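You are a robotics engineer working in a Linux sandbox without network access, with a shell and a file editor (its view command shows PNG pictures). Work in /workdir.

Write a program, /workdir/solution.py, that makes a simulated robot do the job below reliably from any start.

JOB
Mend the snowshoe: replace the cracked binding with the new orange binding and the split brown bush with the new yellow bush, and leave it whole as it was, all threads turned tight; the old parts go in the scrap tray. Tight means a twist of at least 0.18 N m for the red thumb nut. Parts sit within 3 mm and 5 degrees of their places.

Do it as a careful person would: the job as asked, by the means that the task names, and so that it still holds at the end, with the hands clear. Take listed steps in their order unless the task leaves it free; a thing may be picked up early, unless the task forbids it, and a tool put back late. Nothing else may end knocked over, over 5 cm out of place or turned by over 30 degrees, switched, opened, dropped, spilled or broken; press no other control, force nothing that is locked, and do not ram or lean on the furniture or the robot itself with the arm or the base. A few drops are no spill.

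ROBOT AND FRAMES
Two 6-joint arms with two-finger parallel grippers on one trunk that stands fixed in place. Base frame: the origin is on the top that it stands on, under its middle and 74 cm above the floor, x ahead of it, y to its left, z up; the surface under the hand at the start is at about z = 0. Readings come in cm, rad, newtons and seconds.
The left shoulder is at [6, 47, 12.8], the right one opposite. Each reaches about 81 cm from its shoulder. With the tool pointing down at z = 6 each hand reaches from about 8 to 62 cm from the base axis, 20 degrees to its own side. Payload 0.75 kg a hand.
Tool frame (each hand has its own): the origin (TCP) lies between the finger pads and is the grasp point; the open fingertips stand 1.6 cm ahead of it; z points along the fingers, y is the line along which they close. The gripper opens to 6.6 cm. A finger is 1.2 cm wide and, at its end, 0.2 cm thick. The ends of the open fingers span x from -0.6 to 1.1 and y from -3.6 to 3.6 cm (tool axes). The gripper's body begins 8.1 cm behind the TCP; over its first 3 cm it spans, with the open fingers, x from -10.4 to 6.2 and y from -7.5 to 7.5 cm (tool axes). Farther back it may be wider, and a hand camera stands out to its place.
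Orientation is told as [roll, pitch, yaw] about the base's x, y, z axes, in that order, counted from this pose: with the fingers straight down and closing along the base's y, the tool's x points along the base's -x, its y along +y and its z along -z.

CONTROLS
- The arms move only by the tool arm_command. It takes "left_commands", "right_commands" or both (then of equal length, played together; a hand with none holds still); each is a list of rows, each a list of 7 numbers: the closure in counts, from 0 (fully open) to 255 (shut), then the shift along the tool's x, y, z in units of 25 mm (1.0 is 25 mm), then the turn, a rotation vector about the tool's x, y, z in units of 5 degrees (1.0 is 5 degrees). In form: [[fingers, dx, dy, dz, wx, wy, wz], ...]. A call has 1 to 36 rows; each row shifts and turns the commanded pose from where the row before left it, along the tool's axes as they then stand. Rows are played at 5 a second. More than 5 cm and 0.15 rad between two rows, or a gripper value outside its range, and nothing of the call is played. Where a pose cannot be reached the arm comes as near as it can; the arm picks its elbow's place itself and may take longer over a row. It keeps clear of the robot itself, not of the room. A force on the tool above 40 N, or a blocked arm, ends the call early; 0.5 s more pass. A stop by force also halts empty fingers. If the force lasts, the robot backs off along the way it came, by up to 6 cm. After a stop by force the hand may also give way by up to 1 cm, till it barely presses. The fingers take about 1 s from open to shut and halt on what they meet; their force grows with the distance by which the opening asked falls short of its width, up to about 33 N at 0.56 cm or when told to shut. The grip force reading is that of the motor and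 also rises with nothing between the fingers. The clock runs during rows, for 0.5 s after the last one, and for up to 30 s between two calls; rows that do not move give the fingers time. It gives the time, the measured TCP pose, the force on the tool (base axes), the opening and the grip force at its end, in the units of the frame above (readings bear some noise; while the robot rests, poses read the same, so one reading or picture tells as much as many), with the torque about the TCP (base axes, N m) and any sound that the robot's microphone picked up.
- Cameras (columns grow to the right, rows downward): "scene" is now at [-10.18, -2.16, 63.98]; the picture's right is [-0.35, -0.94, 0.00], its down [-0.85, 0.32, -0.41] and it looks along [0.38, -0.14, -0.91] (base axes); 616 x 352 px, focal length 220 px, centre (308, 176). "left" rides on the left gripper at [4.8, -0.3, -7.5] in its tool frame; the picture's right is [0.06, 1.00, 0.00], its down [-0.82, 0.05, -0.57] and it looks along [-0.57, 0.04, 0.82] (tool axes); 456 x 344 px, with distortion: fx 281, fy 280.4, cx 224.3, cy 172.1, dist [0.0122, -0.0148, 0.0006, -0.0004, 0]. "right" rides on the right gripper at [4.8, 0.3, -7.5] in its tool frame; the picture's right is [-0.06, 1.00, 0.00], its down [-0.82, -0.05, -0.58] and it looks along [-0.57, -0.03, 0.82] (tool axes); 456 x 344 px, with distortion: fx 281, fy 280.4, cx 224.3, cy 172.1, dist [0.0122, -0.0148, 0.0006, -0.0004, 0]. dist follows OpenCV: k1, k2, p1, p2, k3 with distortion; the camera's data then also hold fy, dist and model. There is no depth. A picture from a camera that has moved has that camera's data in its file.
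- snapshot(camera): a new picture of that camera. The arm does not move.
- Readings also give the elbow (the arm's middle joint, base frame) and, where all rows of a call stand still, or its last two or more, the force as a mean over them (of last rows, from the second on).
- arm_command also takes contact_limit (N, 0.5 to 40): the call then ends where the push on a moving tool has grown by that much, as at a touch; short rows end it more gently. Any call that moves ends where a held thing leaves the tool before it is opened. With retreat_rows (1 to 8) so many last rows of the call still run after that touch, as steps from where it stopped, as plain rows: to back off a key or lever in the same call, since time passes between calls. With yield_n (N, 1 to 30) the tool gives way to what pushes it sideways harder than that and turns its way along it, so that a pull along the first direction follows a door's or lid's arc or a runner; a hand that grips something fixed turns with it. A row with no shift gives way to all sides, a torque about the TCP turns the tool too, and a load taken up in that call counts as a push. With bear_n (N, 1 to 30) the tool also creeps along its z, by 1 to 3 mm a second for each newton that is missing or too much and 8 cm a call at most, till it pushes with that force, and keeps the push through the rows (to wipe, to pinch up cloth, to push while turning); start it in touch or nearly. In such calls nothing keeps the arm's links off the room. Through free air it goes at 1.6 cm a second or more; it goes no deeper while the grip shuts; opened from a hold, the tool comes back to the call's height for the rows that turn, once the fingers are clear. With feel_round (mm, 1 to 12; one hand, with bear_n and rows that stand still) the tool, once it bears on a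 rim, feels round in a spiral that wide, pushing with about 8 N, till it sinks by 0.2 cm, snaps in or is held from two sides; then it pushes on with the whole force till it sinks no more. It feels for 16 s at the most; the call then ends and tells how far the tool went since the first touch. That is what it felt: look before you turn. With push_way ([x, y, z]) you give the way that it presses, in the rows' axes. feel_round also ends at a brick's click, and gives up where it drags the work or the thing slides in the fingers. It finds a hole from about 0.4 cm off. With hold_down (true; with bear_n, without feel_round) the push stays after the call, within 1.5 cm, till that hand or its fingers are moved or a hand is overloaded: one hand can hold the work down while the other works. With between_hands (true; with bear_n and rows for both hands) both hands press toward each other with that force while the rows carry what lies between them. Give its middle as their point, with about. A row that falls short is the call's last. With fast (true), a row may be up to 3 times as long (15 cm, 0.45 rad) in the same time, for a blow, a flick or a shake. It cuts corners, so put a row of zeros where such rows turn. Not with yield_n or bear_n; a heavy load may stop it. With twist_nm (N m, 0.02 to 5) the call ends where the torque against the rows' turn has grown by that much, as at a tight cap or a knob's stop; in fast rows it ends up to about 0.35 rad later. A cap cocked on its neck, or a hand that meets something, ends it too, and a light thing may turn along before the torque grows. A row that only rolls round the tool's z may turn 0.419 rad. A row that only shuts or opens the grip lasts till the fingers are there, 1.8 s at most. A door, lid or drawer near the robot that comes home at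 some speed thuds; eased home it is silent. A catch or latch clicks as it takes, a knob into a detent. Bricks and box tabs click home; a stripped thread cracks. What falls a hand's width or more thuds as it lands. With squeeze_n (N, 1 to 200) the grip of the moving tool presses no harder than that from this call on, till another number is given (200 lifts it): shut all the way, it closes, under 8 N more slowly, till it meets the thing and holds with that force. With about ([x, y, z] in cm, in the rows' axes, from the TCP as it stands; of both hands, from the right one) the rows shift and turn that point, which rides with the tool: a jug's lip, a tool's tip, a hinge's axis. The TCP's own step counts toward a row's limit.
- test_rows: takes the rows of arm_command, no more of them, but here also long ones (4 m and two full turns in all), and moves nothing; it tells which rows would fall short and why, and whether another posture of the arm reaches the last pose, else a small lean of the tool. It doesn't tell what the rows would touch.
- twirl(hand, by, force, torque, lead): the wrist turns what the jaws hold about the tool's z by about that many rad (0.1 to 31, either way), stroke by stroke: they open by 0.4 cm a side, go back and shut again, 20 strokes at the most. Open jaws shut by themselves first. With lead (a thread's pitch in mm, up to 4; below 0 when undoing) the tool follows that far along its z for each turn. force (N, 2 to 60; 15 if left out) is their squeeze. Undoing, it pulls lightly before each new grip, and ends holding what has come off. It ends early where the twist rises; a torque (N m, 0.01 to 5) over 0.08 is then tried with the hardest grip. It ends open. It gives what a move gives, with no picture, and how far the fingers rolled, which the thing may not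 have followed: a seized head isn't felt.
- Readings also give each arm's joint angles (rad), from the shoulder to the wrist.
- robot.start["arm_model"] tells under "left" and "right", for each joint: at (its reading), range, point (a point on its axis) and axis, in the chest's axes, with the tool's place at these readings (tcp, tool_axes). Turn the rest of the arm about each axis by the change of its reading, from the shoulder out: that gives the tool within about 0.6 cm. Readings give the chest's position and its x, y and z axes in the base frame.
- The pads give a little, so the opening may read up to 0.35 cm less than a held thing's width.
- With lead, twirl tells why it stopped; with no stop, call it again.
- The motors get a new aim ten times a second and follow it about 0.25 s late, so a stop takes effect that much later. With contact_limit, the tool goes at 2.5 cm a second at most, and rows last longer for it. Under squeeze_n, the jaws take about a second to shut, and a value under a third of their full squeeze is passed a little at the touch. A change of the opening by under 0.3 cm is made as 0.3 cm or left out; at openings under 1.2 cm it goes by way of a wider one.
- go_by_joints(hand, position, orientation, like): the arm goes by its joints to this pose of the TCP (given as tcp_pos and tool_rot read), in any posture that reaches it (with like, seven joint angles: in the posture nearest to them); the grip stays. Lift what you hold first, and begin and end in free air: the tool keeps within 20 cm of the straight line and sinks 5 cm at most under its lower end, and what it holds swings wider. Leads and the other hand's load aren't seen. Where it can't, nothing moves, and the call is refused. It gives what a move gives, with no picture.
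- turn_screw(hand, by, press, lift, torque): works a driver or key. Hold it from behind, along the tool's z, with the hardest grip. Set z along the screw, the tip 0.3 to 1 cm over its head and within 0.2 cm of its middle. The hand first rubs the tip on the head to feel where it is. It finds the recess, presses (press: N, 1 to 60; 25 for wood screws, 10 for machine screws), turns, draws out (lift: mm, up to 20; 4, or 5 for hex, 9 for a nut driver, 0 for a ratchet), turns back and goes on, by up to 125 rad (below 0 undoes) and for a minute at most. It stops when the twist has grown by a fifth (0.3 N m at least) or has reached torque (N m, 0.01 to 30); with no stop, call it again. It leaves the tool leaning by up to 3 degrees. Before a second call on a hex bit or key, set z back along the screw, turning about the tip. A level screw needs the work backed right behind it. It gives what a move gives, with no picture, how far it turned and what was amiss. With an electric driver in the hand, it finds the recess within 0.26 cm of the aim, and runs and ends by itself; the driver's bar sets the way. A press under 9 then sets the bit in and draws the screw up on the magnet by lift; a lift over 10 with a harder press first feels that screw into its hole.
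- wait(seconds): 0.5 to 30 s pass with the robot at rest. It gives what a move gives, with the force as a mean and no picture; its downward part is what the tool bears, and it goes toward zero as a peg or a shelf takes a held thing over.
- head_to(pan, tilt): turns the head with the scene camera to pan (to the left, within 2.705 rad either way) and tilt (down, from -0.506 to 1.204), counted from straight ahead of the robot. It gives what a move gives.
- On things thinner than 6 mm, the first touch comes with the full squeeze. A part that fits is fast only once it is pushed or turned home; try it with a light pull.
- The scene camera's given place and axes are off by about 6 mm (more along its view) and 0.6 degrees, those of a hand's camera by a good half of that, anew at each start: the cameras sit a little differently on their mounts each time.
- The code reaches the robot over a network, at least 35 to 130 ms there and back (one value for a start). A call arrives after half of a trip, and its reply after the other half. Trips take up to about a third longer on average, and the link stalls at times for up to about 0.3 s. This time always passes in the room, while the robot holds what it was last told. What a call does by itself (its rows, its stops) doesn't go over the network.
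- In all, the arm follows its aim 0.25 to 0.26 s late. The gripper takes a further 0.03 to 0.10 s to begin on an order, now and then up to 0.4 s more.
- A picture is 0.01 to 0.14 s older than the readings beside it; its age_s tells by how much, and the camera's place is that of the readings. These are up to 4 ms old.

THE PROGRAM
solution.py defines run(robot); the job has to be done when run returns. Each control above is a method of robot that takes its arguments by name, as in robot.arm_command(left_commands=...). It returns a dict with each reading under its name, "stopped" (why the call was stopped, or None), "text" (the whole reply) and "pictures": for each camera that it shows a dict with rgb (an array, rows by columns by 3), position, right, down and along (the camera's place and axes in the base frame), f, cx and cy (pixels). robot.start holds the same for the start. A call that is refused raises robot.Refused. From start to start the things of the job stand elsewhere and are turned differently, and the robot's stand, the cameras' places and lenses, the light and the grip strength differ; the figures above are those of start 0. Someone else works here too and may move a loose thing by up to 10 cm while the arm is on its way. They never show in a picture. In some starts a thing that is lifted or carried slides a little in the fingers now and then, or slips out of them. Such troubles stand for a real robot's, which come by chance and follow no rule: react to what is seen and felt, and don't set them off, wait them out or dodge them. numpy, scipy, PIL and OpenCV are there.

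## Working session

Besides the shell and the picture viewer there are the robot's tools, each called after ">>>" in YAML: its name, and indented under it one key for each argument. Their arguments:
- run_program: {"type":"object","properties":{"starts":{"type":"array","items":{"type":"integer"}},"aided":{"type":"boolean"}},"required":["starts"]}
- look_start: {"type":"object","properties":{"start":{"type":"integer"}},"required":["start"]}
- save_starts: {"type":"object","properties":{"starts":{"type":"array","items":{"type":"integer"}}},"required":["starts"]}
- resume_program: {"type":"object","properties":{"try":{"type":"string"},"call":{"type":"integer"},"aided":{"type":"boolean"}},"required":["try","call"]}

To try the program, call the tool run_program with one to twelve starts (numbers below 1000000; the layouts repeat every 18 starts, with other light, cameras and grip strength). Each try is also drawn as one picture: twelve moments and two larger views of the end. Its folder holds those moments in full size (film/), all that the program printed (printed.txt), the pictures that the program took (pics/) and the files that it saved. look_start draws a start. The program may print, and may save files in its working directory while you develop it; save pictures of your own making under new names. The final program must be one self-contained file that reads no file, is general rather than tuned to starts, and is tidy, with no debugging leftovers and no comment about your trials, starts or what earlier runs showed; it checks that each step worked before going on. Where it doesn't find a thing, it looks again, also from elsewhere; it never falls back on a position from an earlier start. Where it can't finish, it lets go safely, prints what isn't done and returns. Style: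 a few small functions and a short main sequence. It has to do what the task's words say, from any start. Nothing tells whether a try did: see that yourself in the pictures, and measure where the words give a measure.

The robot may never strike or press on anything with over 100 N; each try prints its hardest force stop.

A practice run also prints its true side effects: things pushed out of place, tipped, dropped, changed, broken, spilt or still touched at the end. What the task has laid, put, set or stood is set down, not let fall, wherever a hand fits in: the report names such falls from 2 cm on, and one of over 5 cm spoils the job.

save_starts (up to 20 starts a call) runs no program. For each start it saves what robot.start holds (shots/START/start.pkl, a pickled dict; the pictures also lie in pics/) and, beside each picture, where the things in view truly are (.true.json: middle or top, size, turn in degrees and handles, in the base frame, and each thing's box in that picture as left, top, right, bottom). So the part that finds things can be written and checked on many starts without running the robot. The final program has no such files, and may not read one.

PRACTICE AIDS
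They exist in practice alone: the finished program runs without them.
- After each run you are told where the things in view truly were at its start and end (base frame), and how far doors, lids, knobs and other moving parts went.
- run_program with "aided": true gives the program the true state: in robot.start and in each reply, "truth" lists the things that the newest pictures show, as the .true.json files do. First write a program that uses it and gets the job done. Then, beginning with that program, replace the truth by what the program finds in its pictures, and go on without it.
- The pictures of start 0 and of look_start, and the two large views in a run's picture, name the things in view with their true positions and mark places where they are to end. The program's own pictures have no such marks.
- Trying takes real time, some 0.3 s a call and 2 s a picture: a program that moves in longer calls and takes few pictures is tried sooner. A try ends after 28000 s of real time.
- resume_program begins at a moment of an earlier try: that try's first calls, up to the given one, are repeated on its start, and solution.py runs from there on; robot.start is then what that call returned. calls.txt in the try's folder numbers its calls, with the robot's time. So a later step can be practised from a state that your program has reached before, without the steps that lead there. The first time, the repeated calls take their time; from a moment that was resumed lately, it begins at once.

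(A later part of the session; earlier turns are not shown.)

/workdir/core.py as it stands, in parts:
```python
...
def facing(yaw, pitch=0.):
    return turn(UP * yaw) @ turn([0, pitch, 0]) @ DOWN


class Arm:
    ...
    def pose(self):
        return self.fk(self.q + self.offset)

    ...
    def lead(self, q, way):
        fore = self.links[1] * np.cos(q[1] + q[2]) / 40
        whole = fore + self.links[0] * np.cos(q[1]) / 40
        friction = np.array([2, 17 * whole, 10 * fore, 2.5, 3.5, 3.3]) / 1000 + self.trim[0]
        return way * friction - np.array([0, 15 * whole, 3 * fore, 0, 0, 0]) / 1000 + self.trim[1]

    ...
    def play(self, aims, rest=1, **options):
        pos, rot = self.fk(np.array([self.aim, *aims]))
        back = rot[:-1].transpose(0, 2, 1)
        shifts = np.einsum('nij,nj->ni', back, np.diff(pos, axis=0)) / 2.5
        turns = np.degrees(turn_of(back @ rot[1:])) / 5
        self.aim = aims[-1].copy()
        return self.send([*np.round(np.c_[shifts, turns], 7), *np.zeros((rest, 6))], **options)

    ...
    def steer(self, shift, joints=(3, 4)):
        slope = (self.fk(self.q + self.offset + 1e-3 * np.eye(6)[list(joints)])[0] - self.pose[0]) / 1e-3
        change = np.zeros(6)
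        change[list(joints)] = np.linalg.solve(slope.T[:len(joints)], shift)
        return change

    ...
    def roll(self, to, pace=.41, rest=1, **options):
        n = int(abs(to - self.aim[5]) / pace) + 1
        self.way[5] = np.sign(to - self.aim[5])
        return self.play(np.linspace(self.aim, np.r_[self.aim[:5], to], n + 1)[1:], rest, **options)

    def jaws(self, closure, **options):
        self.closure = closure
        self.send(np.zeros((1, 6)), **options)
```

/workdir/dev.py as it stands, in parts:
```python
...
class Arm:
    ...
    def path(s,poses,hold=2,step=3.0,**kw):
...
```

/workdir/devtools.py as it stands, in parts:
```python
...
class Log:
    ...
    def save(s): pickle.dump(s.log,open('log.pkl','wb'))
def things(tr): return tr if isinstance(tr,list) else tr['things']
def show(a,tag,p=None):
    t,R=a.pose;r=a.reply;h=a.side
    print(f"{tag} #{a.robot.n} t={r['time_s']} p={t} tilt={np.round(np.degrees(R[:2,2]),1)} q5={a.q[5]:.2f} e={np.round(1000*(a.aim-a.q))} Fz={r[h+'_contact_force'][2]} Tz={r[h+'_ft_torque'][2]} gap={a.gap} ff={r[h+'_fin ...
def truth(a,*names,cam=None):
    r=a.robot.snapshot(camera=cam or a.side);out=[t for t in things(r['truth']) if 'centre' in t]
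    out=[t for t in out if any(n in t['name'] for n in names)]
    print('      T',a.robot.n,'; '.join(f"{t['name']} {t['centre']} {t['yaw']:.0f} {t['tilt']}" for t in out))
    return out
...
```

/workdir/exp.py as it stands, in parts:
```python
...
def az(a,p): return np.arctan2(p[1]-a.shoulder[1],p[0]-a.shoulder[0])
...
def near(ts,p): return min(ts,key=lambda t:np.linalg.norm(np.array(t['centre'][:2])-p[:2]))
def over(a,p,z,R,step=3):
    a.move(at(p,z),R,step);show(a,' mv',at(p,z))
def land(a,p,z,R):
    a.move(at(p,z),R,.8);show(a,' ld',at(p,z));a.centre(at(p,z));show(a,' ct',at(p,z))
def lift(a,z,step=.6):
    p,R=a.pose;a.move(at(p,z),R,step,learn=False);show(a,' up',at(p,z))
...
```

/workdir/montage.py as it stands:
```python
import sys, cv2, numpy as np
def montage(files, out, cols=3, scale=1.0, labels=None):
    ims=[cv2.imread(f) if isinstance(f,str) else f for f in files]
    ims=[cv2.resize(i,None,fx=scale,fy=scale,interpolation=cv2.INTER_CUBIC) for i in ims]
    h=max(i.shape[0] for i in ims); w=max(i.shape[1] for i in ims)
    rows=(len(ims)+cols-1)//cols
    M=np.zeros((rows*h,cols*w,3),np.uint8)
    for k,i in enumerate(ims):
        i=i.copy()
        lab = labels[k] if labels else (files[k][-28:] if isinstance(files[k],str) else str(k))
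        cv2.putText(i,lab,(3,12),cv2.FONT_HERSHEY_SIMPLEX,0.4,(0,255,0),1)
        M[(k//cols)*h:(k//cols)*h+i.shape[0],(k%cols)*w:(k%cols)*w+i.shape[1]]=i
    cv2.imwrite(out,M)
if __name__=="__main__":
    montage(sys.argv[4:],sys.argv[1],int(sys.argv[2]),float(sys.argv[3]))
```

View /workdir/v/a.png

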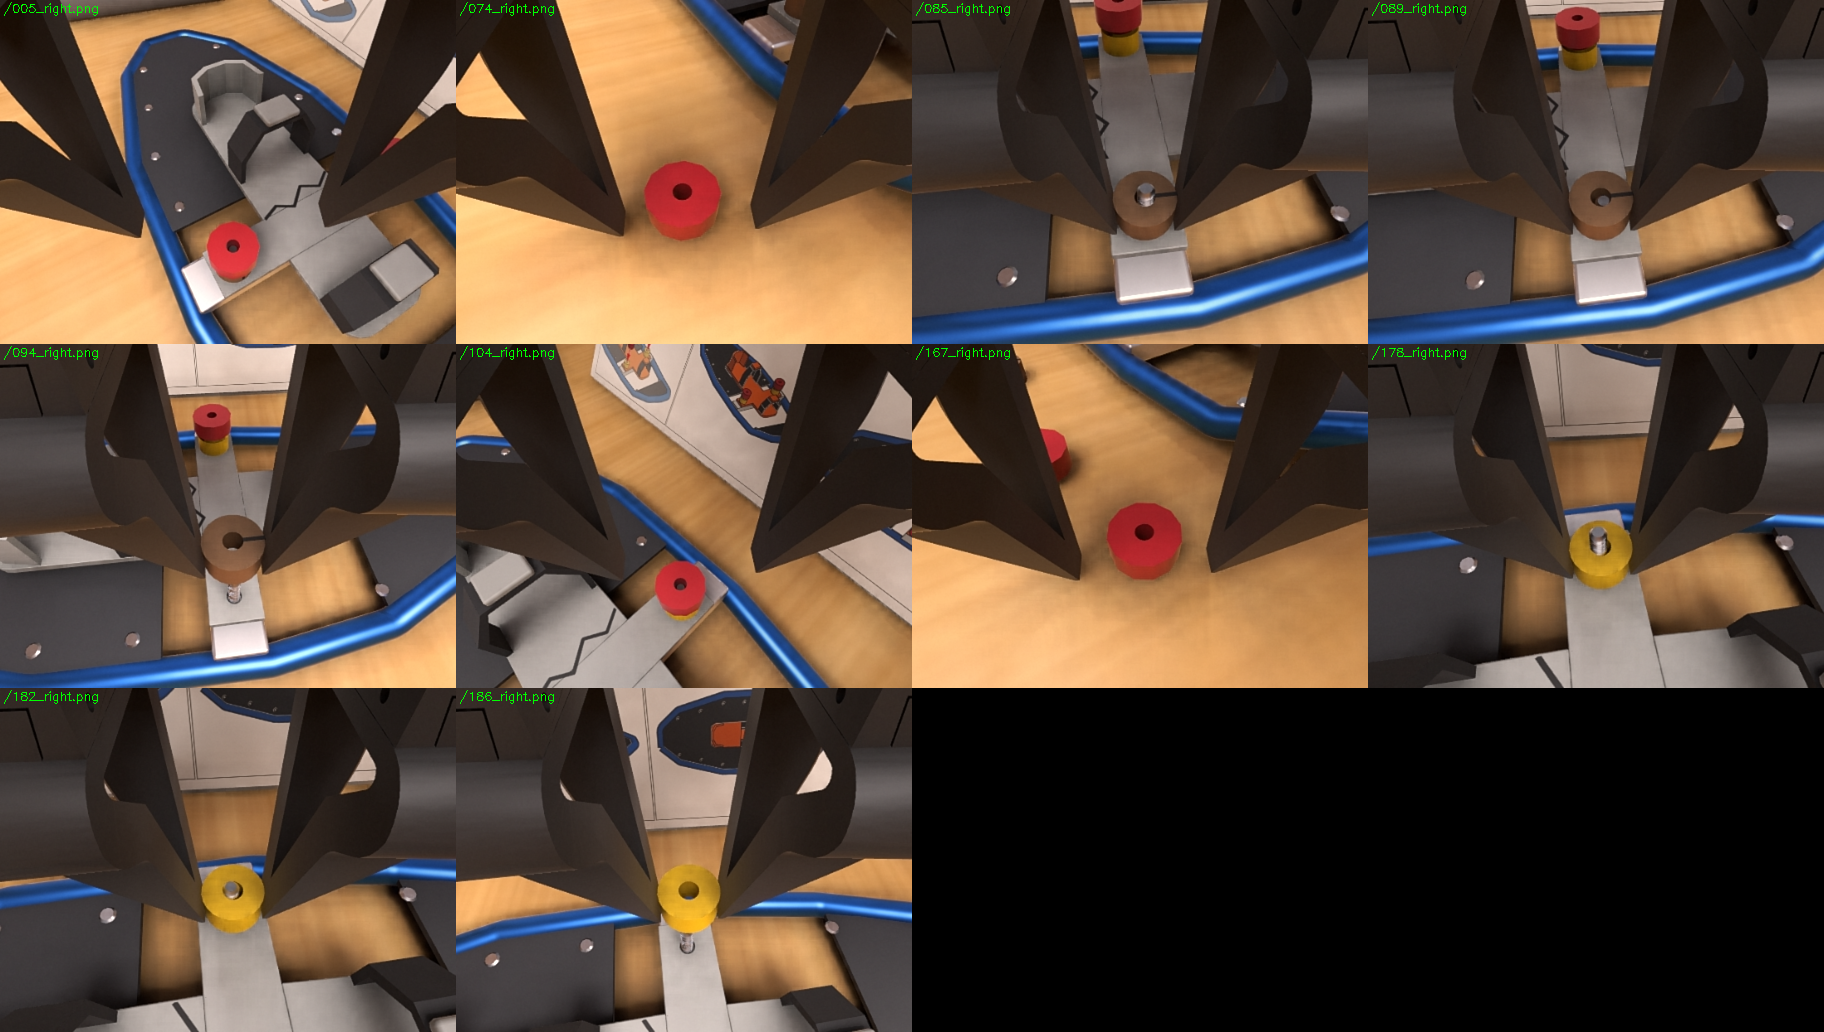

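```bash
cd /workdir && python3 - <<'P'
import glob,cv2
from montage import montage
fs=[f for r in ('012','013') for f in sorted(glob.glob(f'runs/{r}_start4/pics/*.png'))]
fs=[f for f in fs if '/000_' not in f and 'scene' not in f]
print([f[5:8]+f[-14:-4] for f in fs])
fs=fs[:16]
montage([cv2.rotate(cv2.imread(f),cv2.ROTATE_180) for f in fs],'v/a.png',4,1,[f[5:8]+f[-14:] for f in fs])
P
```

```text
['012/196_right', '012/205_right', '012/207_right', '012/209_right', '012/211_right', '012/213_right', '012/219_right', '012/222_right', '012/224_right', '012/227_right', '012/229_right', '012/234_right', '012/236_right', '012/238_right', '012/241_right', '013/241_right', '013s/243_left', '013/246_right', '013/254_right', '013s/261_left', '013/263_right', '013s/264_left', '013/266_right', '013s/267_left', '013/269_right', '013s/270_left', '013/272_right', '013s/273_left', '013/275_right', '013s/276_left', '013/279_right', '013s/280_left', '013/284_right', '013/303_right', '013/311_right', '013/318_right', '013s/319_left', '013/321_right', '013s/322_left', '013/325_right', '013s/326_left', '013/328_right', '013s/329_left', '013/332_right', '013/335_right', '013/351_right', '013/359_right', '013/361_right', '013s/362_left', '013/364_right', '013s/365_left', '013/367_right', '013s/368_left', '013/370_right', '013s/371_left', '013/375_right']
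```

View /workdir/v/a.png

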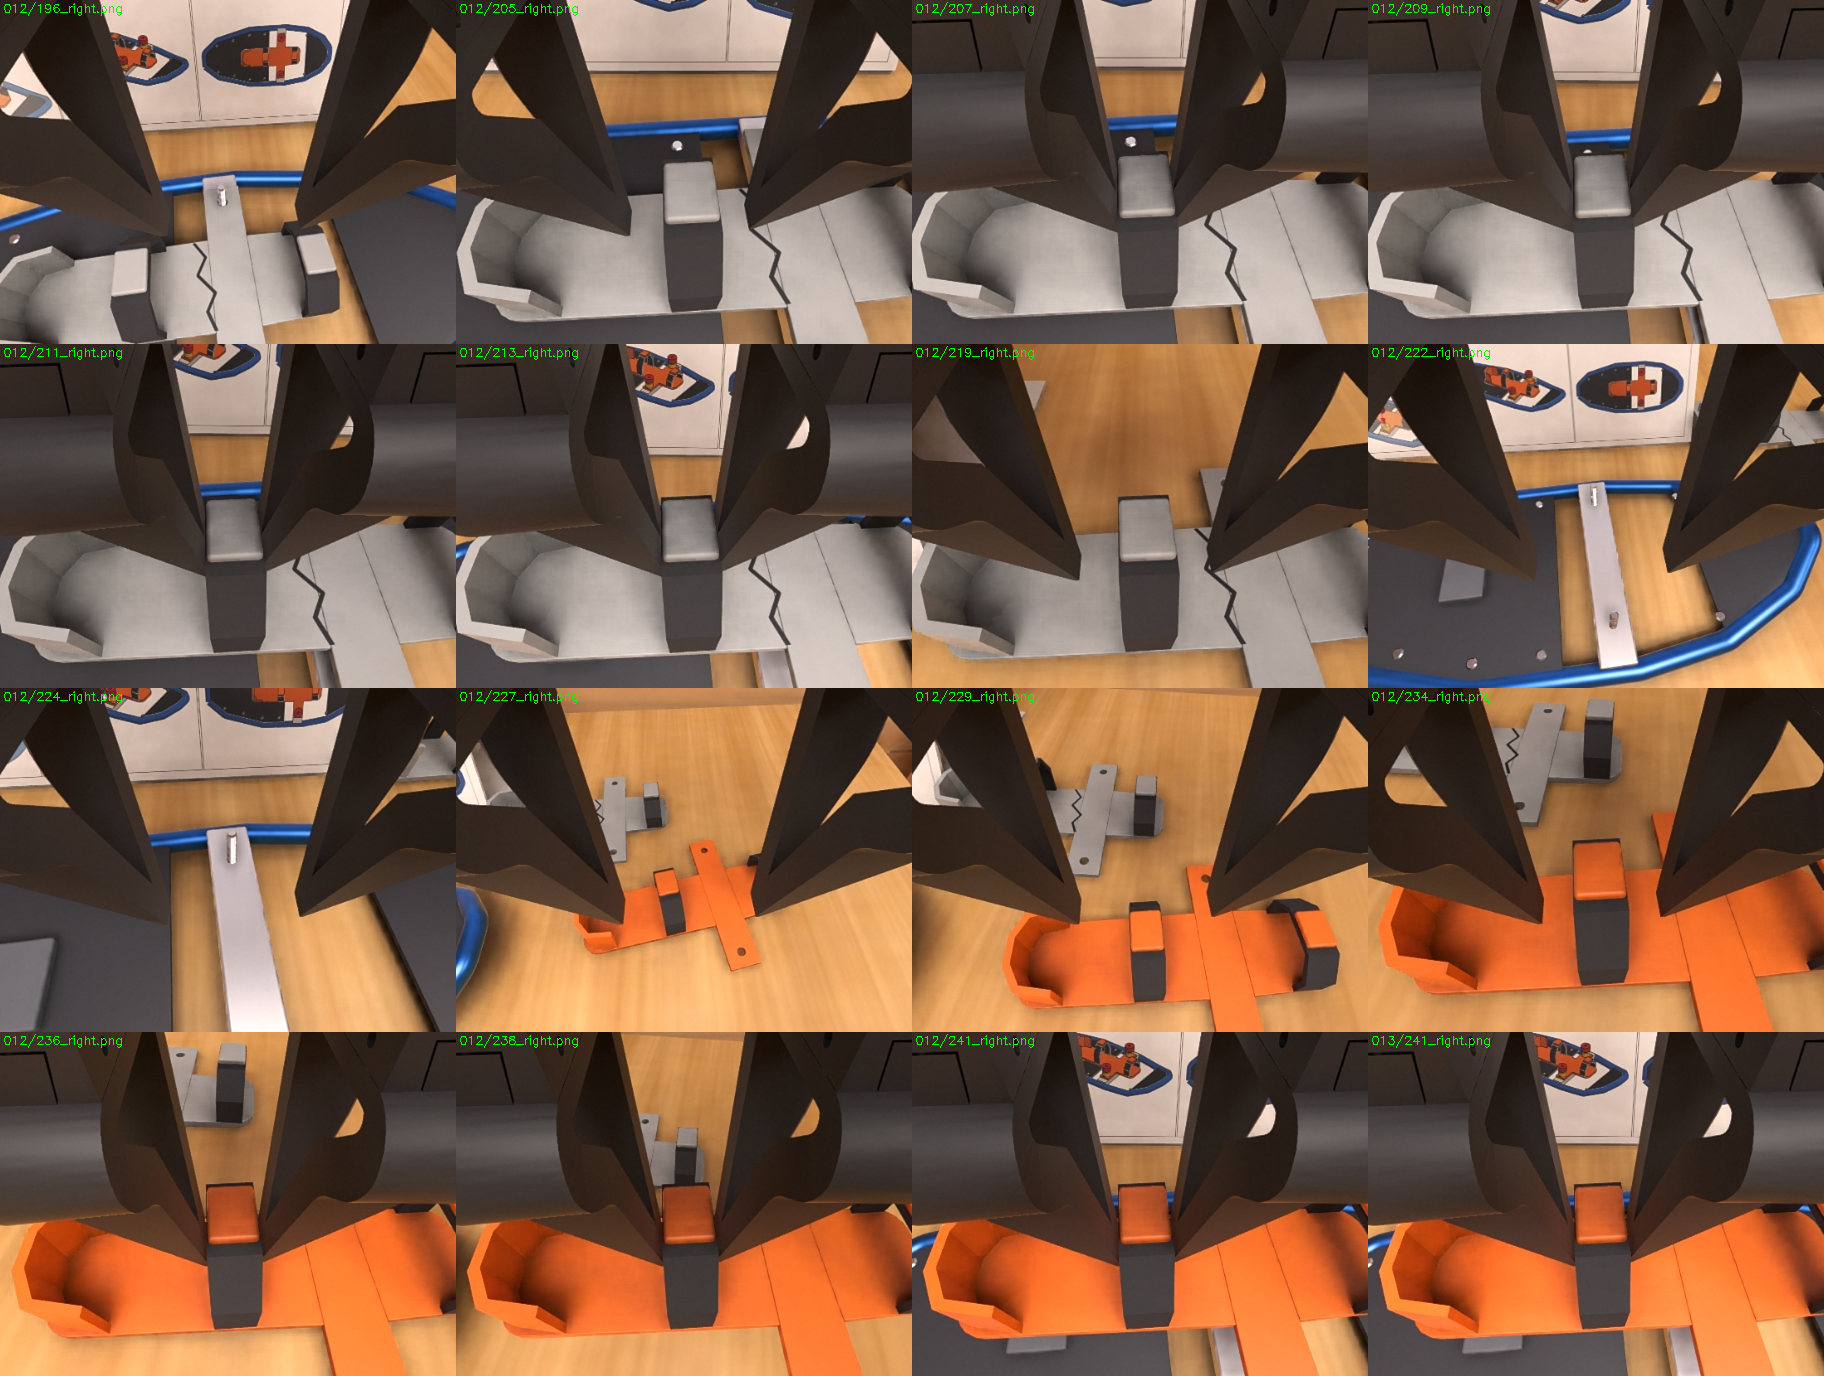

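```bash
cd /workdir && python3 - <<'P'
import glob,cv2
from montage import montage
fs=[f'runs/013_start4/pics/{n}.png' for n in ('243_left','261_left','264_left','280_left','319_left','263_right')]
montage([cv2.rotate(cv2.imread(f),cv2.ROTATE_180) for f in fs],'v/a.png',3,1.4,[f[5:8]+f[-14:] for f in fs])
P
```

```text
(no output)
```

View /workdir/v/a.png

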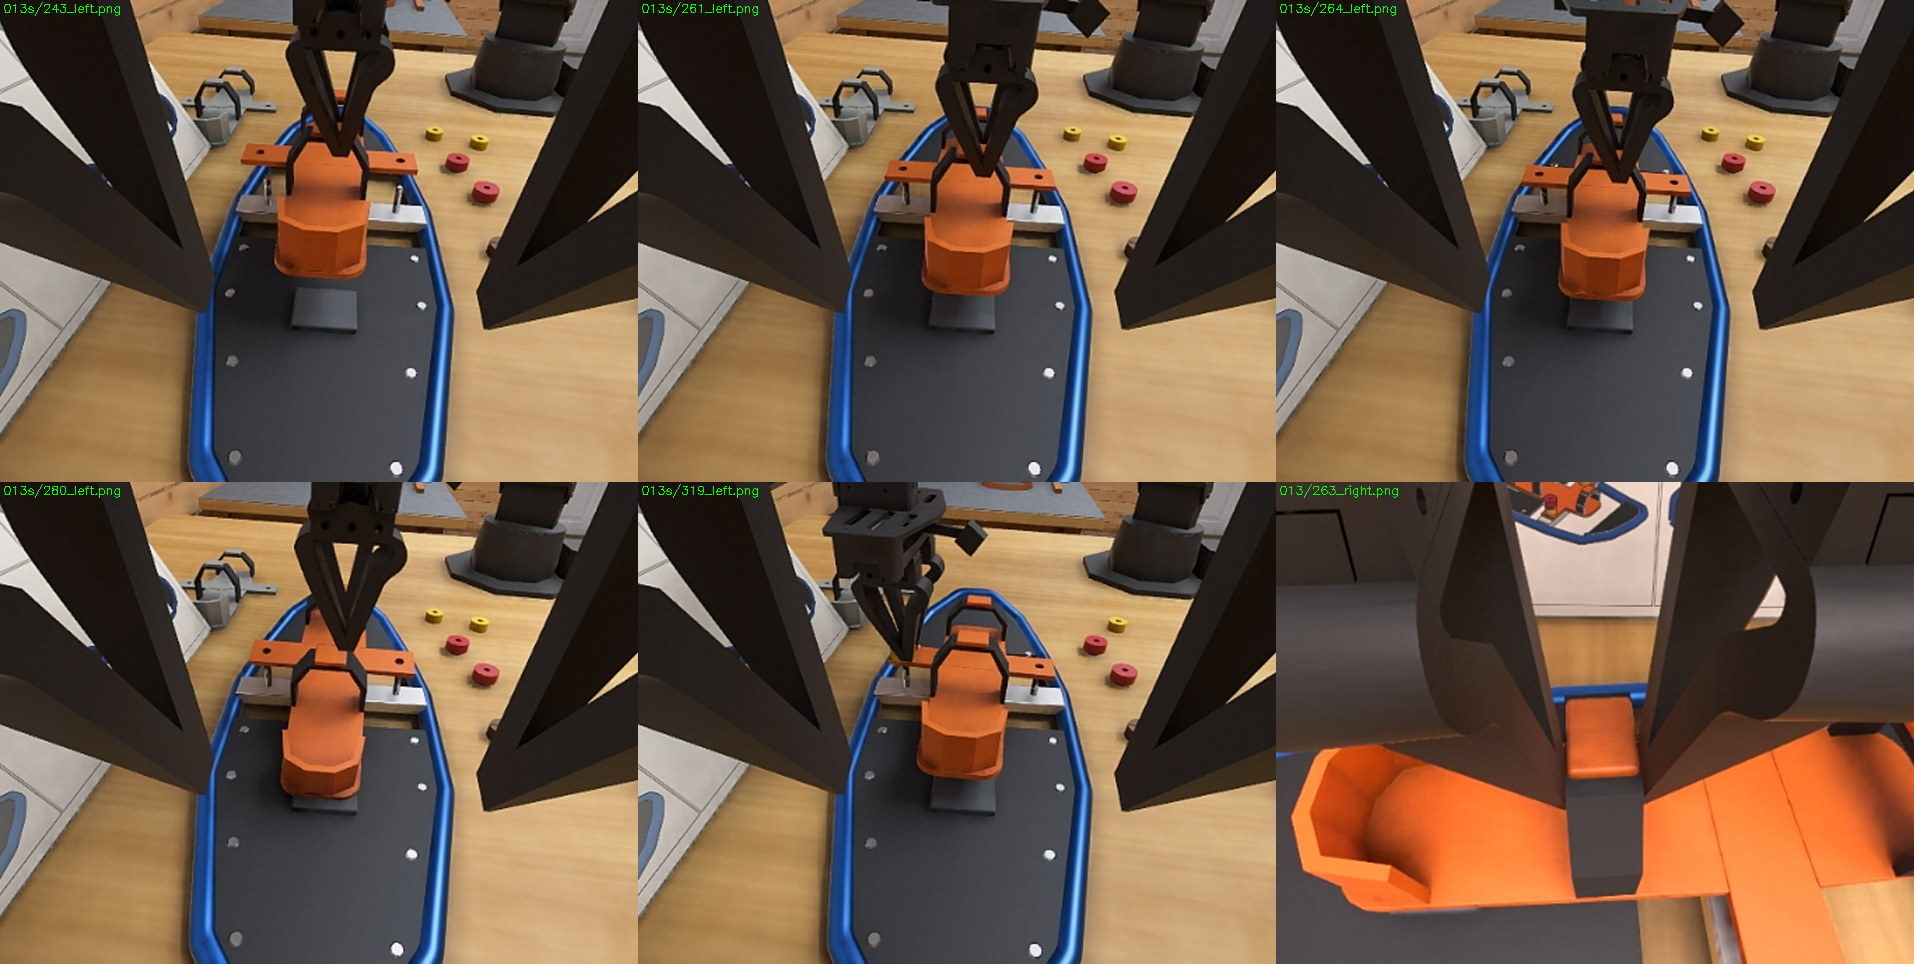

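```bash
cd /workdir && cat > solution.py <<'P'
import sys; sys.path.insert(0,'/workdir')
from exp import *
def steps(a,by,n,stop=9):
    for i in range(n):
        a.roll(a.aim[5]+by,rest=2);r=a.reply
        print(f"   q5={a.q[5]:.3f} e5={1000*(a.aim-a.q)[5]:.0f} Tz={r['right_ft_torque'][2]} z={a.pose[0][2]:.2f} Fz={r['right_contact_force'][2]} gap={a.gap}")
        if abs(a.aim-a.q)[5]>stop:break
def run(robot):
    robot=Log(robot);a=Arm(robot,'right');a.offset=np.array([36,7,-19,-77,2,-56])*1e-3
    nuts=sorted([np.array(t['centre']) for t in things(robot.start['truth']) if t['name']=='red thumb nut'],key=lambda p:p[0])
    for p,press in zip(nuts,(0,.4)):
        R=facing(az(a,p));over(a,p,11,R);p=np.array(near(truth(a,'nut','shoe'),p)['centre'])
        a.jaws(100);land(a,p,5.55,R);a.jaws(255);show(a,'grip');print('free');steps(a,-.02,8);steps(a,-.1,8);truth(a,'nut','shoe')
        if press:
            q=a.q.copy();a.play([a.aim+a.steer([0,0,-press],(3,4,1))]);show(a,'press')
        print('tighten');steps(a,.1,6);steps(a,.04,25,.07);truth(a,'nut','shoe');steps(a,.1,5,.09);truth(a,'nut','shoe')
        print('back');steps(a,-.03,12);truth(a,'nut','shoe')
        a.jaws(100);lift(a,11)
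    robot.save()
P
```

```text
(no output)
```

>>> run_program:
  starts: [4]
  aided: true

```text
start 4: the program ran to its end; ended at 184 s after 161 calls; force stops 0; side effects: snowshoe was pushed out of place; picture: runs/015_start4/film.png
truly, at the start (base frame, cm): orange binding middle [37.4, -38.3, 2.7], turned -79.0 degrees; yellow bush middle [37.8, -4.5, 3.1], turned -90.0 degrees; new yellow bush middle [15.1, -24.5, 0.6], turned 57.0 degrees; red thumb nut middle [37.8, -4.5, 4.4], turned -90.0 degrees; red thumb nut middle [26.2, -4.5, 4.4], turned -90.0 degrees; cracked binding middle [32.0, -1.0, 4.7], turned -90.0 degrees; scrap tray top [32.6, 40.2, 0.4], turned -104.0 degrees; blue snowshoe middle [32.0, 0.1, 2.5], turned -90.0 degrees; snowshoe leaflet middle [57.6, 4.2, 13.3], turned -90.0 degrees; scrap tray middle [32.6, 40.2, 1.8], turned -104.0 degrees
truly, at the end (base frame, cm): orange binding middle [37.4, -38.3, 2.7], turned -79.0 degrees; yellow bush middle [35.1, -12.1, 3.1], turned -123.0 degrees; new yellow bush middle [15.1, -24.5, 0.6], turned 57.0 degrees; red thumb nut middle [35.1, -12.1, 4.4], turned -123.0 degrees; red thumb nut middle [25.4, -5.8, 4.4], turned -140.0 degrees; cracked binding middle [32.2, -6.0, 4.7], turned -123.0 degrees; scrap tray top [32.6, 40.2, 0.4], turned -104.0 degrees; blue snowshoe middle [32.8, -5.1, 2.5], turned -123.0 degrees; snowshoe leaflet middle [60.1, 3.8, 13.3], turned -91.0 degrees; scrap tray middle [32.6, 40.2, 1.8], turned -104.0 degrees
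043 e5=5 Tz=0.02 z=9.12 Fz=1.2 gap=0.0
   q5=0.001 e5=1 Tz=-0.02 z=9.12 Fz=-1.1 gap=0.0
   q5=0.043 e5=-1 Tz=0.01 z=9.11 Fz=-1.8 gap=0.0
   q5=0.084 e5=-2 Tz=0.01 z=9.11 Fz=-0.4 gap=0.0
   q5=0.121 e5=1 Tz=0.1 z=9.14 Fz=4.8 gap=0.0
   q5=0.161 e5=1 Tz=0.06 z=9.14 Fz=3.5 gap=0.0
   q5=0.199 e5=3 Tz=0.11 z=9.13 Fz=5.3 gap=0.0
   q5=0.241 e5=1 Tz=0.08 z=9.12 Fz=3.3 gap=0.0
   q5=0.277 e5=5 Tz=0.0 z=9.12 Fz=-1.6 gap=0.0
   q5=0.321 e5=1 Tz=-0.04 z=9.11 Fz=-1.0 gap=0.0
   q5=0.358 e5=5 Tz=0.08 z=9.11 Fz=2.2 gap=0.0
   q5=0.404 e5=-2 Tz=-0.01 z=9.11 Fz=0.3 gap=0.0
   q5=0.439 e5=3 Tz=-0.05 z=9.11 Fz=0.7 gap=0.0
   q5=0.481 e5=1 Tz=-0.04 z=9.11 Fz=-0.3 gap=0.0
   q5=0.517 e5=5 Tz=-0.02 z=9.11 Fz=-1.3 gap=0.0
   q5=0.564 e5=-2 Tz=-0.08 z=9.10 Fz=-2.8 gap=0.0
   q5=0.599 e5=3 Tz=0.09 z=9.11 Fz=2.7 gap=0.0
   q5=0.641 e5=1 Tz=-0.02 z=9.10 Fz=-2.1 gap=0.0
   q5=0.675 e5=7 Tz=0.1 z=9.11 Fz=4.8 gap=0.0
   q5=0.715 e5=7 Tz=0.03 z=9.10 Fz=0.2 gap=0.0
   q5=0.757 e5=5 Tz=0.03 z=9.09 Fz=1.4 gap=0.0
      T 140 red thumb nut [35.0, -10.4, 4.4] -123 0; red thumb nut [25.3, -4.1, 4.4] -140 0; blue snowshoe [32.7, -3.4, 2.5] -123 0; snowshoe leaflet [60.1, 3.8, 13.3] -91 0
   q5=0.861 e5=2 Tz=0.0 z=9.09 Fz=1.7 gap=0.0
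   q5=0.962 e5=0 Tz=0.04 z=9.10 Fz=4.7 gap=0.0
   q5=1.059 e5=3 Tz=0.01 z=9.10 Fz=0.0 gap=0.0
   q5=1.163 e5=-1 Tz=0.05 z=9.10 Fz=2.5 gap=0.0
   q5=1.261 e5=1 Tz=-0.05 z=9.10 Fz=-1.5 gap=0.0
      T 146 red thumb nut [35.0, -10.4, 4.4] -123 0; red thumb nut [25.3, -4.1, 4.4] -140 0; blue snowshoe [32.7, -3.4, 2.5] -123 0; snowshoe leaflet [60.1, 3.8, 13.3] -91 0
back
   q5=1.233 e5=-1 Tz=-0.05 z=9.10 Fz=0.4 gap=0.0
   q5=1.204 e5=-2 Tz=-0.03 z=9.10 Fz=-0.6 gap=0.0
   q5=1.178 e5=-6 Tz=-0.02 z=9.10 Fz=2.2 gap=0.0
   q5=1.143 e5=-1 Tz=-0.01 z=9.10 Fz=3.9 gap=0.0
   q5=1.119 e5=-7 Tz=-0.01 z=9.10 Fz=2.7 gap=0.0
   q5=1.083 e5=-1 Tz=-0.05 z=9.10 Fz=1.8 gap=0.0
   q5=1.058 e5=-6 Tz=-0.01 z=9.10 Fz=1.9 gap=0.0
   q5=1.022 e5=-0 Tz=-0.03 z=9.10 Fz=1.8 gap=0.0
   q5=0.999 e5=-7 Tz=-0.02 z=9.10 Fz=2.9 gap=0.0
   q5=0.962 e5=1 Tz=0.01 z=9.10 Fz=4.4 gap=0.0
   q5=0.933 e5=-0 Tz=-0.01 z=9.10 Fz=4.8 gap=0.0
   q5=0.907 e5=-5 Tz=-0.05 z=9.09 Fz=2.9 gap=0.0
      T 159 red thumb nut [35.0, -10.4, 4.4] -123 0; red thumb nut [25.3, -4.1, 4.4] -140 0; blue snowshoe [32.7, -3.4, 2.5] -123 0; snowshoe leaflet [60.1, 3.8, 13.3] -91 0
 up #161 t=183.6 p=[33.33 -3.51 10.64] tilt=[-1.7  3.3] q5=0.91 e=[  1. -44.  -9.   3.  -2.  -1.] Fz=-9.5 Tz=-0.07 gap=4.01 ff=0.0 err=[-0.5 -0.4 -3.6]
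```

```bash
cd /workdir && head -85 runs/015_start4/printed.txt
```

```text
 mv #1 t=3.1 p=[26.07 -4.57 10.58] tilt=[-0.  -0.5] q5=0.06 e=[ -1.  -2. -16.   6.   0. -12.] Fz=-1.8 Tz=0.04 gap=6.6 ff=0.1 err=[-1.3 -0.7 -4.2]
      T 2 red thumb nut [37.8, -4.5, 4.4] -90 0; red thumb nut [26.2, -4.5, 4.4] -90 0; blue snowshoe [32.0, 0.1, 2.5] -90 0; snowshoe leaflet [57.6, 4.2, 13.3] -90 0
 ld #4 t=6.9 p=[26.22 -4.61  5.57] tilt=[0.2 0.2] q5=0.05 e=[-2.  7. -5.  1.  5.  1.] Fz=6.6 Tz=0.06 gap=4.01 ff=0.2 err=[ 0.2 -1.1  0.2]
 ct #9 t=12.7 p=[26.2  -4.61  5.52] tilt=[0.2 0.1] q5=0.05 e=[ -1. -17.  -5.   6.  -5.  -2.] Fz=-2.1 Tz=0.01 gap=4.01 ff=0.0 err=[ 0.  -1.1 -0.3]
grip #10 t=13.8 p=[26.18 -4.6   5.52] tilt=[0.1 0.1] q5=0.05 e=[ -0. -17.  -5.   4.  -5.  -1.] Fz=0.0 Tz=-0.01 gap=2.33 ff=33.1 
free
   q5=0.034 e5=-7 Tz=-0.11 z=5.53 Fz=0.1 gap=2.3
   q5=0.018 e5=-10 Tz=-0.18 z=5.53 Fz=-0.5 gap=2.3
   q5=0.006 e5=-18 Tz=-0.18 z=5.53 Fz=0.4 gap=2.3
   q5=-0.015 e5=-17 Tz=-0.21 z=5.54 Fz=0.4 gap=2.3
   q5=-0.038 e5=-15 Tz=-0.25 z=5.54 Fz=0.6 gap=2.3
   q5=-0.061 e5=-11 Tz=-0.16 z=5.54 Fz=-0.1 gap=2.3
   q5=-0.078 e5=-14 Tz=-0.17 z=5.54 Fz=0.8 gap=2.3
   q5=-0.103 e5=-9 Tz=-0.14 z=5.54 Fz=0.6 gap=2.3
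   q5=-0.198 e5=-14 Tz=-0.14 z=5.53 Fz=0.7 gap=2.3
   q5=-0.307 e5=-5 Tz=-0.06 z=5.53 Fz=3.0 gap=2.3
   q5=-0.406 e5=-7 Tz=0.01 z=5.53 Fz=2.7 gap=2.3
   q5=-0.504 e5=-8 Tz=-0.02 z=5.53 Fz=1.1 gap=2.3
   q5=-0.607 e5=-5 Tz=-0.09 z=5.53 Fz=1.1 gap=2.3
   q5=-0.708 e5=-4 Tz=-0.06 z=5.53 Fz=0.1 gap=2.3
   q5=-0.806 e5=-6 Tz=-0.04 z=5.53 Fz=-0.1 gap=2.3
   q5=-0.908 e5=-5 Tz=0.01 z=5.54 Fz=0.5 gap=2.3
      T 27 red thumb nut [37.9, -4.5, 4.4] -90 0; red thumb nut [26.3, -4.5, 4.5] -38 0; blue snowshoe [32.1, 0.2, 2.5] -90 0; snowshoe leaflet [57.6, 4.2, 13.3] -90 0
tighten
   q5=-0.811 e5=-2 Tz=0.05 z=5.53 Fz=-0.4 gap=2.3
   q5=-0.714 e5=1 Tz=0.07 z=5.53 Fz=-0.5 gap=2.3
   q5=-0.612 e5=-1 Tz=0.04 z=5.53 Fz=-0.5 gap=2.3
   q5=-0.517 e5=5 Tz=0.05 z=5.53 Fz=-0.1 gap=2.3
   q5=-0.414 e5=1 Tz=0.06 z=5.53 Fz=-0.1 gap=2.3
   q5=-0.321 e5=9 Tz=0.06 z=5.52 Fz=-0.5 gap=2.3
   q5=-0.279 e5=7 Tz=0.12 z=5.52 Fz=1.4 gap=2.3
   q5=-0.243 e5=10 Tz=0.1 z=5.52 Fz=0.2 gap=2.3
   q5=-0.197 e5=4 Tz=0.18 z=5.53 Fz=0.4 gap=2.3
   q5=-0.164 e5=12 Tz=0.15 z=5.53 Fz=-0.5 gap=2.3
   q5=-0.126 e5=13 Tz=0.24 z=5.53 Fz=-0.6 gap=2.3
   q5=-0.081 e5=9 Tz=0.11 z=5.52 Fz=0.2 gap=2.3
   q5=-0.054 e5=21 Tz=0.26 z=5.52 Fz=-0.4 gap=2.3
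   q5=-0.001 e5=8 Tz=0.16 z=5.52 Fz=0.4 gap=2.3
   q5=0.022 e5=26 Tz=0.31 z=5.52 Fz=0.0 gap=2.3
   q5=0.071 e5=17 Tz=0.22 z=5.52 Fz=1.3 gap=2.3
   q5=0.109 e5=19 Tz=0.28 z=5.52 Fz=0.0 gap=2.3
   q5=0.148 e5=19 Tz=0.27 z=5.52 Fz=3.3 gap=2.3
   q5=0.183 e5=24 Tz=0.3 z=5.52 Fz=-0.1 gap=2.3
   q5=0.224 e5=23 Tz=0.33 z=5.52 Fz=-0.7 gap=2.3
   q5=0.274 e5=13 Tz=0.27 z=5.52 Fz=0.9 gap=2.3
   q5=0.305 e5=23 Tz=0.27 z=5.52 Fz=-0.6 gap=2.3
   q5=0.346 e5=22 Tz=0.3 z=5.52 Fz=0.8 gap=2.3
   q5=0.385 e5=23 Tz=0.26 z=5.52 Fz=1.1 gap=2.3
   q5=0.426 e5=22 Tz=0.27 z=5.52 Fz=-0.1 gap=2.3
   q5=0.465 e5=23 Tz=0.23 z=5.52 Fz=0.5 gap=2.3
   q5=0.508 e5=19 Tz=0.24 z=5.52 Fz=-0.1 gap=2.3
   q5=0.548 e5=20 Tz=0.27 z=5.52 Fz=0.0 gap=2.3
   q5=0.590 e5=18 Tz=0.26 z=5.52 Fz=0.3 gap=2.3
   q5=0.631 e5=16 Tz=0.26 z=5.52 Fz=-1.0 gap=2.3
   q5=0.664 e5=23 Tz=0.37 z=5.54 Fz=0.5 gap=2.3
      T 59 red thumb nut [36.2, -10.3, 4.4] -121 0; red thumb nut [26.2, -4.3, 4.4] -126 0; blue snowshoe [33.6, -3.3, 2.5] -121 0; snowshoe leaflet [57.6, 4.2, 13.3] -90 0
   q5=0.757 e5=30 Tz=0.43 z=5.53 Fz=-0.5 gap=2.3
   q5=0.858 e5=29 Tz=0.44 z=5.53 Fz=0.1 gap=2.33
   q5=0.954 e5=34 Tz=0.41 z=5.54 Fz=0.5 gap=2.33
   q5=1.057 e5=31 Tz=0.42 z=5.54 Fz=0.5 gap=2.33
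   q5=1.157 e5=31 Tz=0.51 z=5.53 Fz=0.7 gap=2.33
      T 65 red thumb nut [34.4, -12.3, 4.4] -134 0; red thumb nut [26.0, -4.3, 4.4] -152 0; blue snowshoe [33.4, -5.0, 2.5] -134 0; snowshoe leaflet [60.0, 3.8, 13.3] -91 0
back
   q5=1.158 e5=-0 Tz=0.03 z=5.53 Fz=0.2 gap=2.33
   q5=1.130 e5=-3 Tz=-0.07 z=5.55 Fz=0.4 gap=2.33
   q5=1.105 e5=-7 Tz=-0.19 z=5.54 Fz=-0.2 gap=2.3
   q5=1.086 e5=-19 Tz=-0.19 z=5.54 Fz=0.7 gap=2.3
   q5=1.053 e5=-16 Tz=-0.31 z=5.54 Fz=-0.3 gap=2.3
   q5=1.036 e5=-28 Tz=-0.3 z=5.55 Fz=0.6 gap=2.3
   q5=0.996 e5=-18 Tz=-0.22 z=5.54 Fz=-0.8 gap=2.3
   q5=0.967 e5=-20 Tz=-0.28 z=5.55 Fz=0.5 gap=2.3
   q5=0.937 e5=-20 Tz=-0.26 z=5.55 Fz=0.0 gap=2.3
   q5=0.911 e5=-23 Tz=-0.3 z=5.55 Fz=3.4 gap=2.3
   q5=0.876 e5=-19 Tz=-0.34 z=5.55 Fz=-0.3 gap=2.3
   q5=0.843 e5=-15 Tz=-0.28 z=5.53 Fz=0.2 gap=2.3
      T 78 red thumb nut [36.0, -10.9, 4.4] -124 0; red thumb nut [26.3, -4.5, 4.4] -140 0; blue snowshoe [33.7, -3.8, 2.5] -124 0; snowshoe leaflet [60.1, 3.8, 13.3] -91 0
 up #80 t=92.0 p=[26.27 -4.59 10.85] tilt=[0.  0.1] q5=0.82 e=[ -2. -40. -13.   6.   2.  -2.] Fz=-9.4 Tz=-0.02 gap=4.01 ff=0.1 err=[-0.1 -0.7 -1.5]
 mv #81 t=94.2 p=[37.72 -4.54 11.  ] tilt=[-0.2 -0.1] q5=0.05 e=[ -3.   3. -13.  -0.   1.  -3.] Fz=-1.5 Tz=-0.05 gap=4.01 ff=0.1 err=[-0.8 -0.4 -0. ]
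      T 82 red thumb nut [36.0, -10.9, 4.4] -124 0; red thumb nut [26.3, -4.5, 4.4] -140 0; blue snowshoe [33.7, -3.8, 2.5] -124 0; snowshoe leaflet [60.1, 3.8, 13.3] -91 0
 ld #84 t=97.9 p=[35.46 -4.01  9.13] tilt=[3.2 3.1] q5=0.12 e=[25. 18. 20. 15. -1.  7.] Fz=19.3 Tz=0.09 gap=3.89 ff=0.0 err=[17.6 -2.1 35.8]
 ct #89 t=103.7 p=[33.61 -3.75  9.13] tilt=[-1.8  3.6] q5=0.12 e=[  2. -16.  -2.  -7.   0.   2.] Fz=-1.6 Tz=-0.12 gap=4.01 ff=0.1 err=[-0.9  0.5 35.8]
grip #90 t=105.0 p=[33.7  -3.83  9.1 ] tilt=[-1.1  3.1] q5=0.13 e=[ -1. -15.  -4.   7.   2.  -4.] Fz=-0.2 Tz=-0.02 gap=0.0 ff=24.9 
free
   q5=0.104 e5=-2 Tz=0.01 z=9.12 Fz=1.9 gap=0.0
   q5=0.088 e5=-6 Tz=-0.1 z=9.12 Fz=-2.3 gap=0.0
```

```bash
cd /workdir
cat > solution.py <<'P'
import sys; sys.path.insert(0,'/workdir')
from exp import *
def steps(a,by,n,stop=9):
    for i in range(n):
        a.roll(a.aim[5]+by,rest=2);r=a.reply
        print(f"   q5={a.q[5]:.3f} e={np.round(1000*(a.aim-a.q))} Tz={r['right_ft_torque'][2]} p={a.pose[0]} Fz={r['right_contact_force'][2]} gap={a.gap}")
        if abs(a.aim-a.q)[5]>stop:break
def run(robot):
    robot=Log(robot);a=Arm(robot,'right');a.offset=np.array([36,7,-19,-77,2,-56])*1e-3
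    nuts=sorted([np.array(t['centre']) for t in things(robot.start['truth']) if t['name']=='red thumb nut'],key=lambda p:p[0])
    for p,press in zip(nuts,(.015,.015)):
        R=facing(az(a,p));over(a,p,11,R);p=np.array(near(truth(a,'nut','shoe'),p)['centre'])
        a.jaws(100);land(a,p,5.6,R);a.jaws(255);show(a,'grip')
        aim=a.aim.copy();aim[1]=a.q[1]+a.lead(a.q,np.ones(6))[1]+press;a.play([aim],3);show(a,'press')
        print('free');steps(a,-.1,6);truth(a,'nut','shoe')
        print('tighten');steps(a,.1,7);truth(a,'nut','shoe')
        for k in range(4):steps(a,.07,2);truth(a,'nut','shoe')
        a.roll(a.q[5]);aim=a.aim.copy();aim[1]=a.q[1]+a.lead(a.q,np.zeros(6))[1];a.play([aim],3);show(a,'unpress')
        a.jaws(100);show(a,'open');lift(a,11);truth(a,'nut','shoe')
    robot.save()
P
```

```text
(no output)
```

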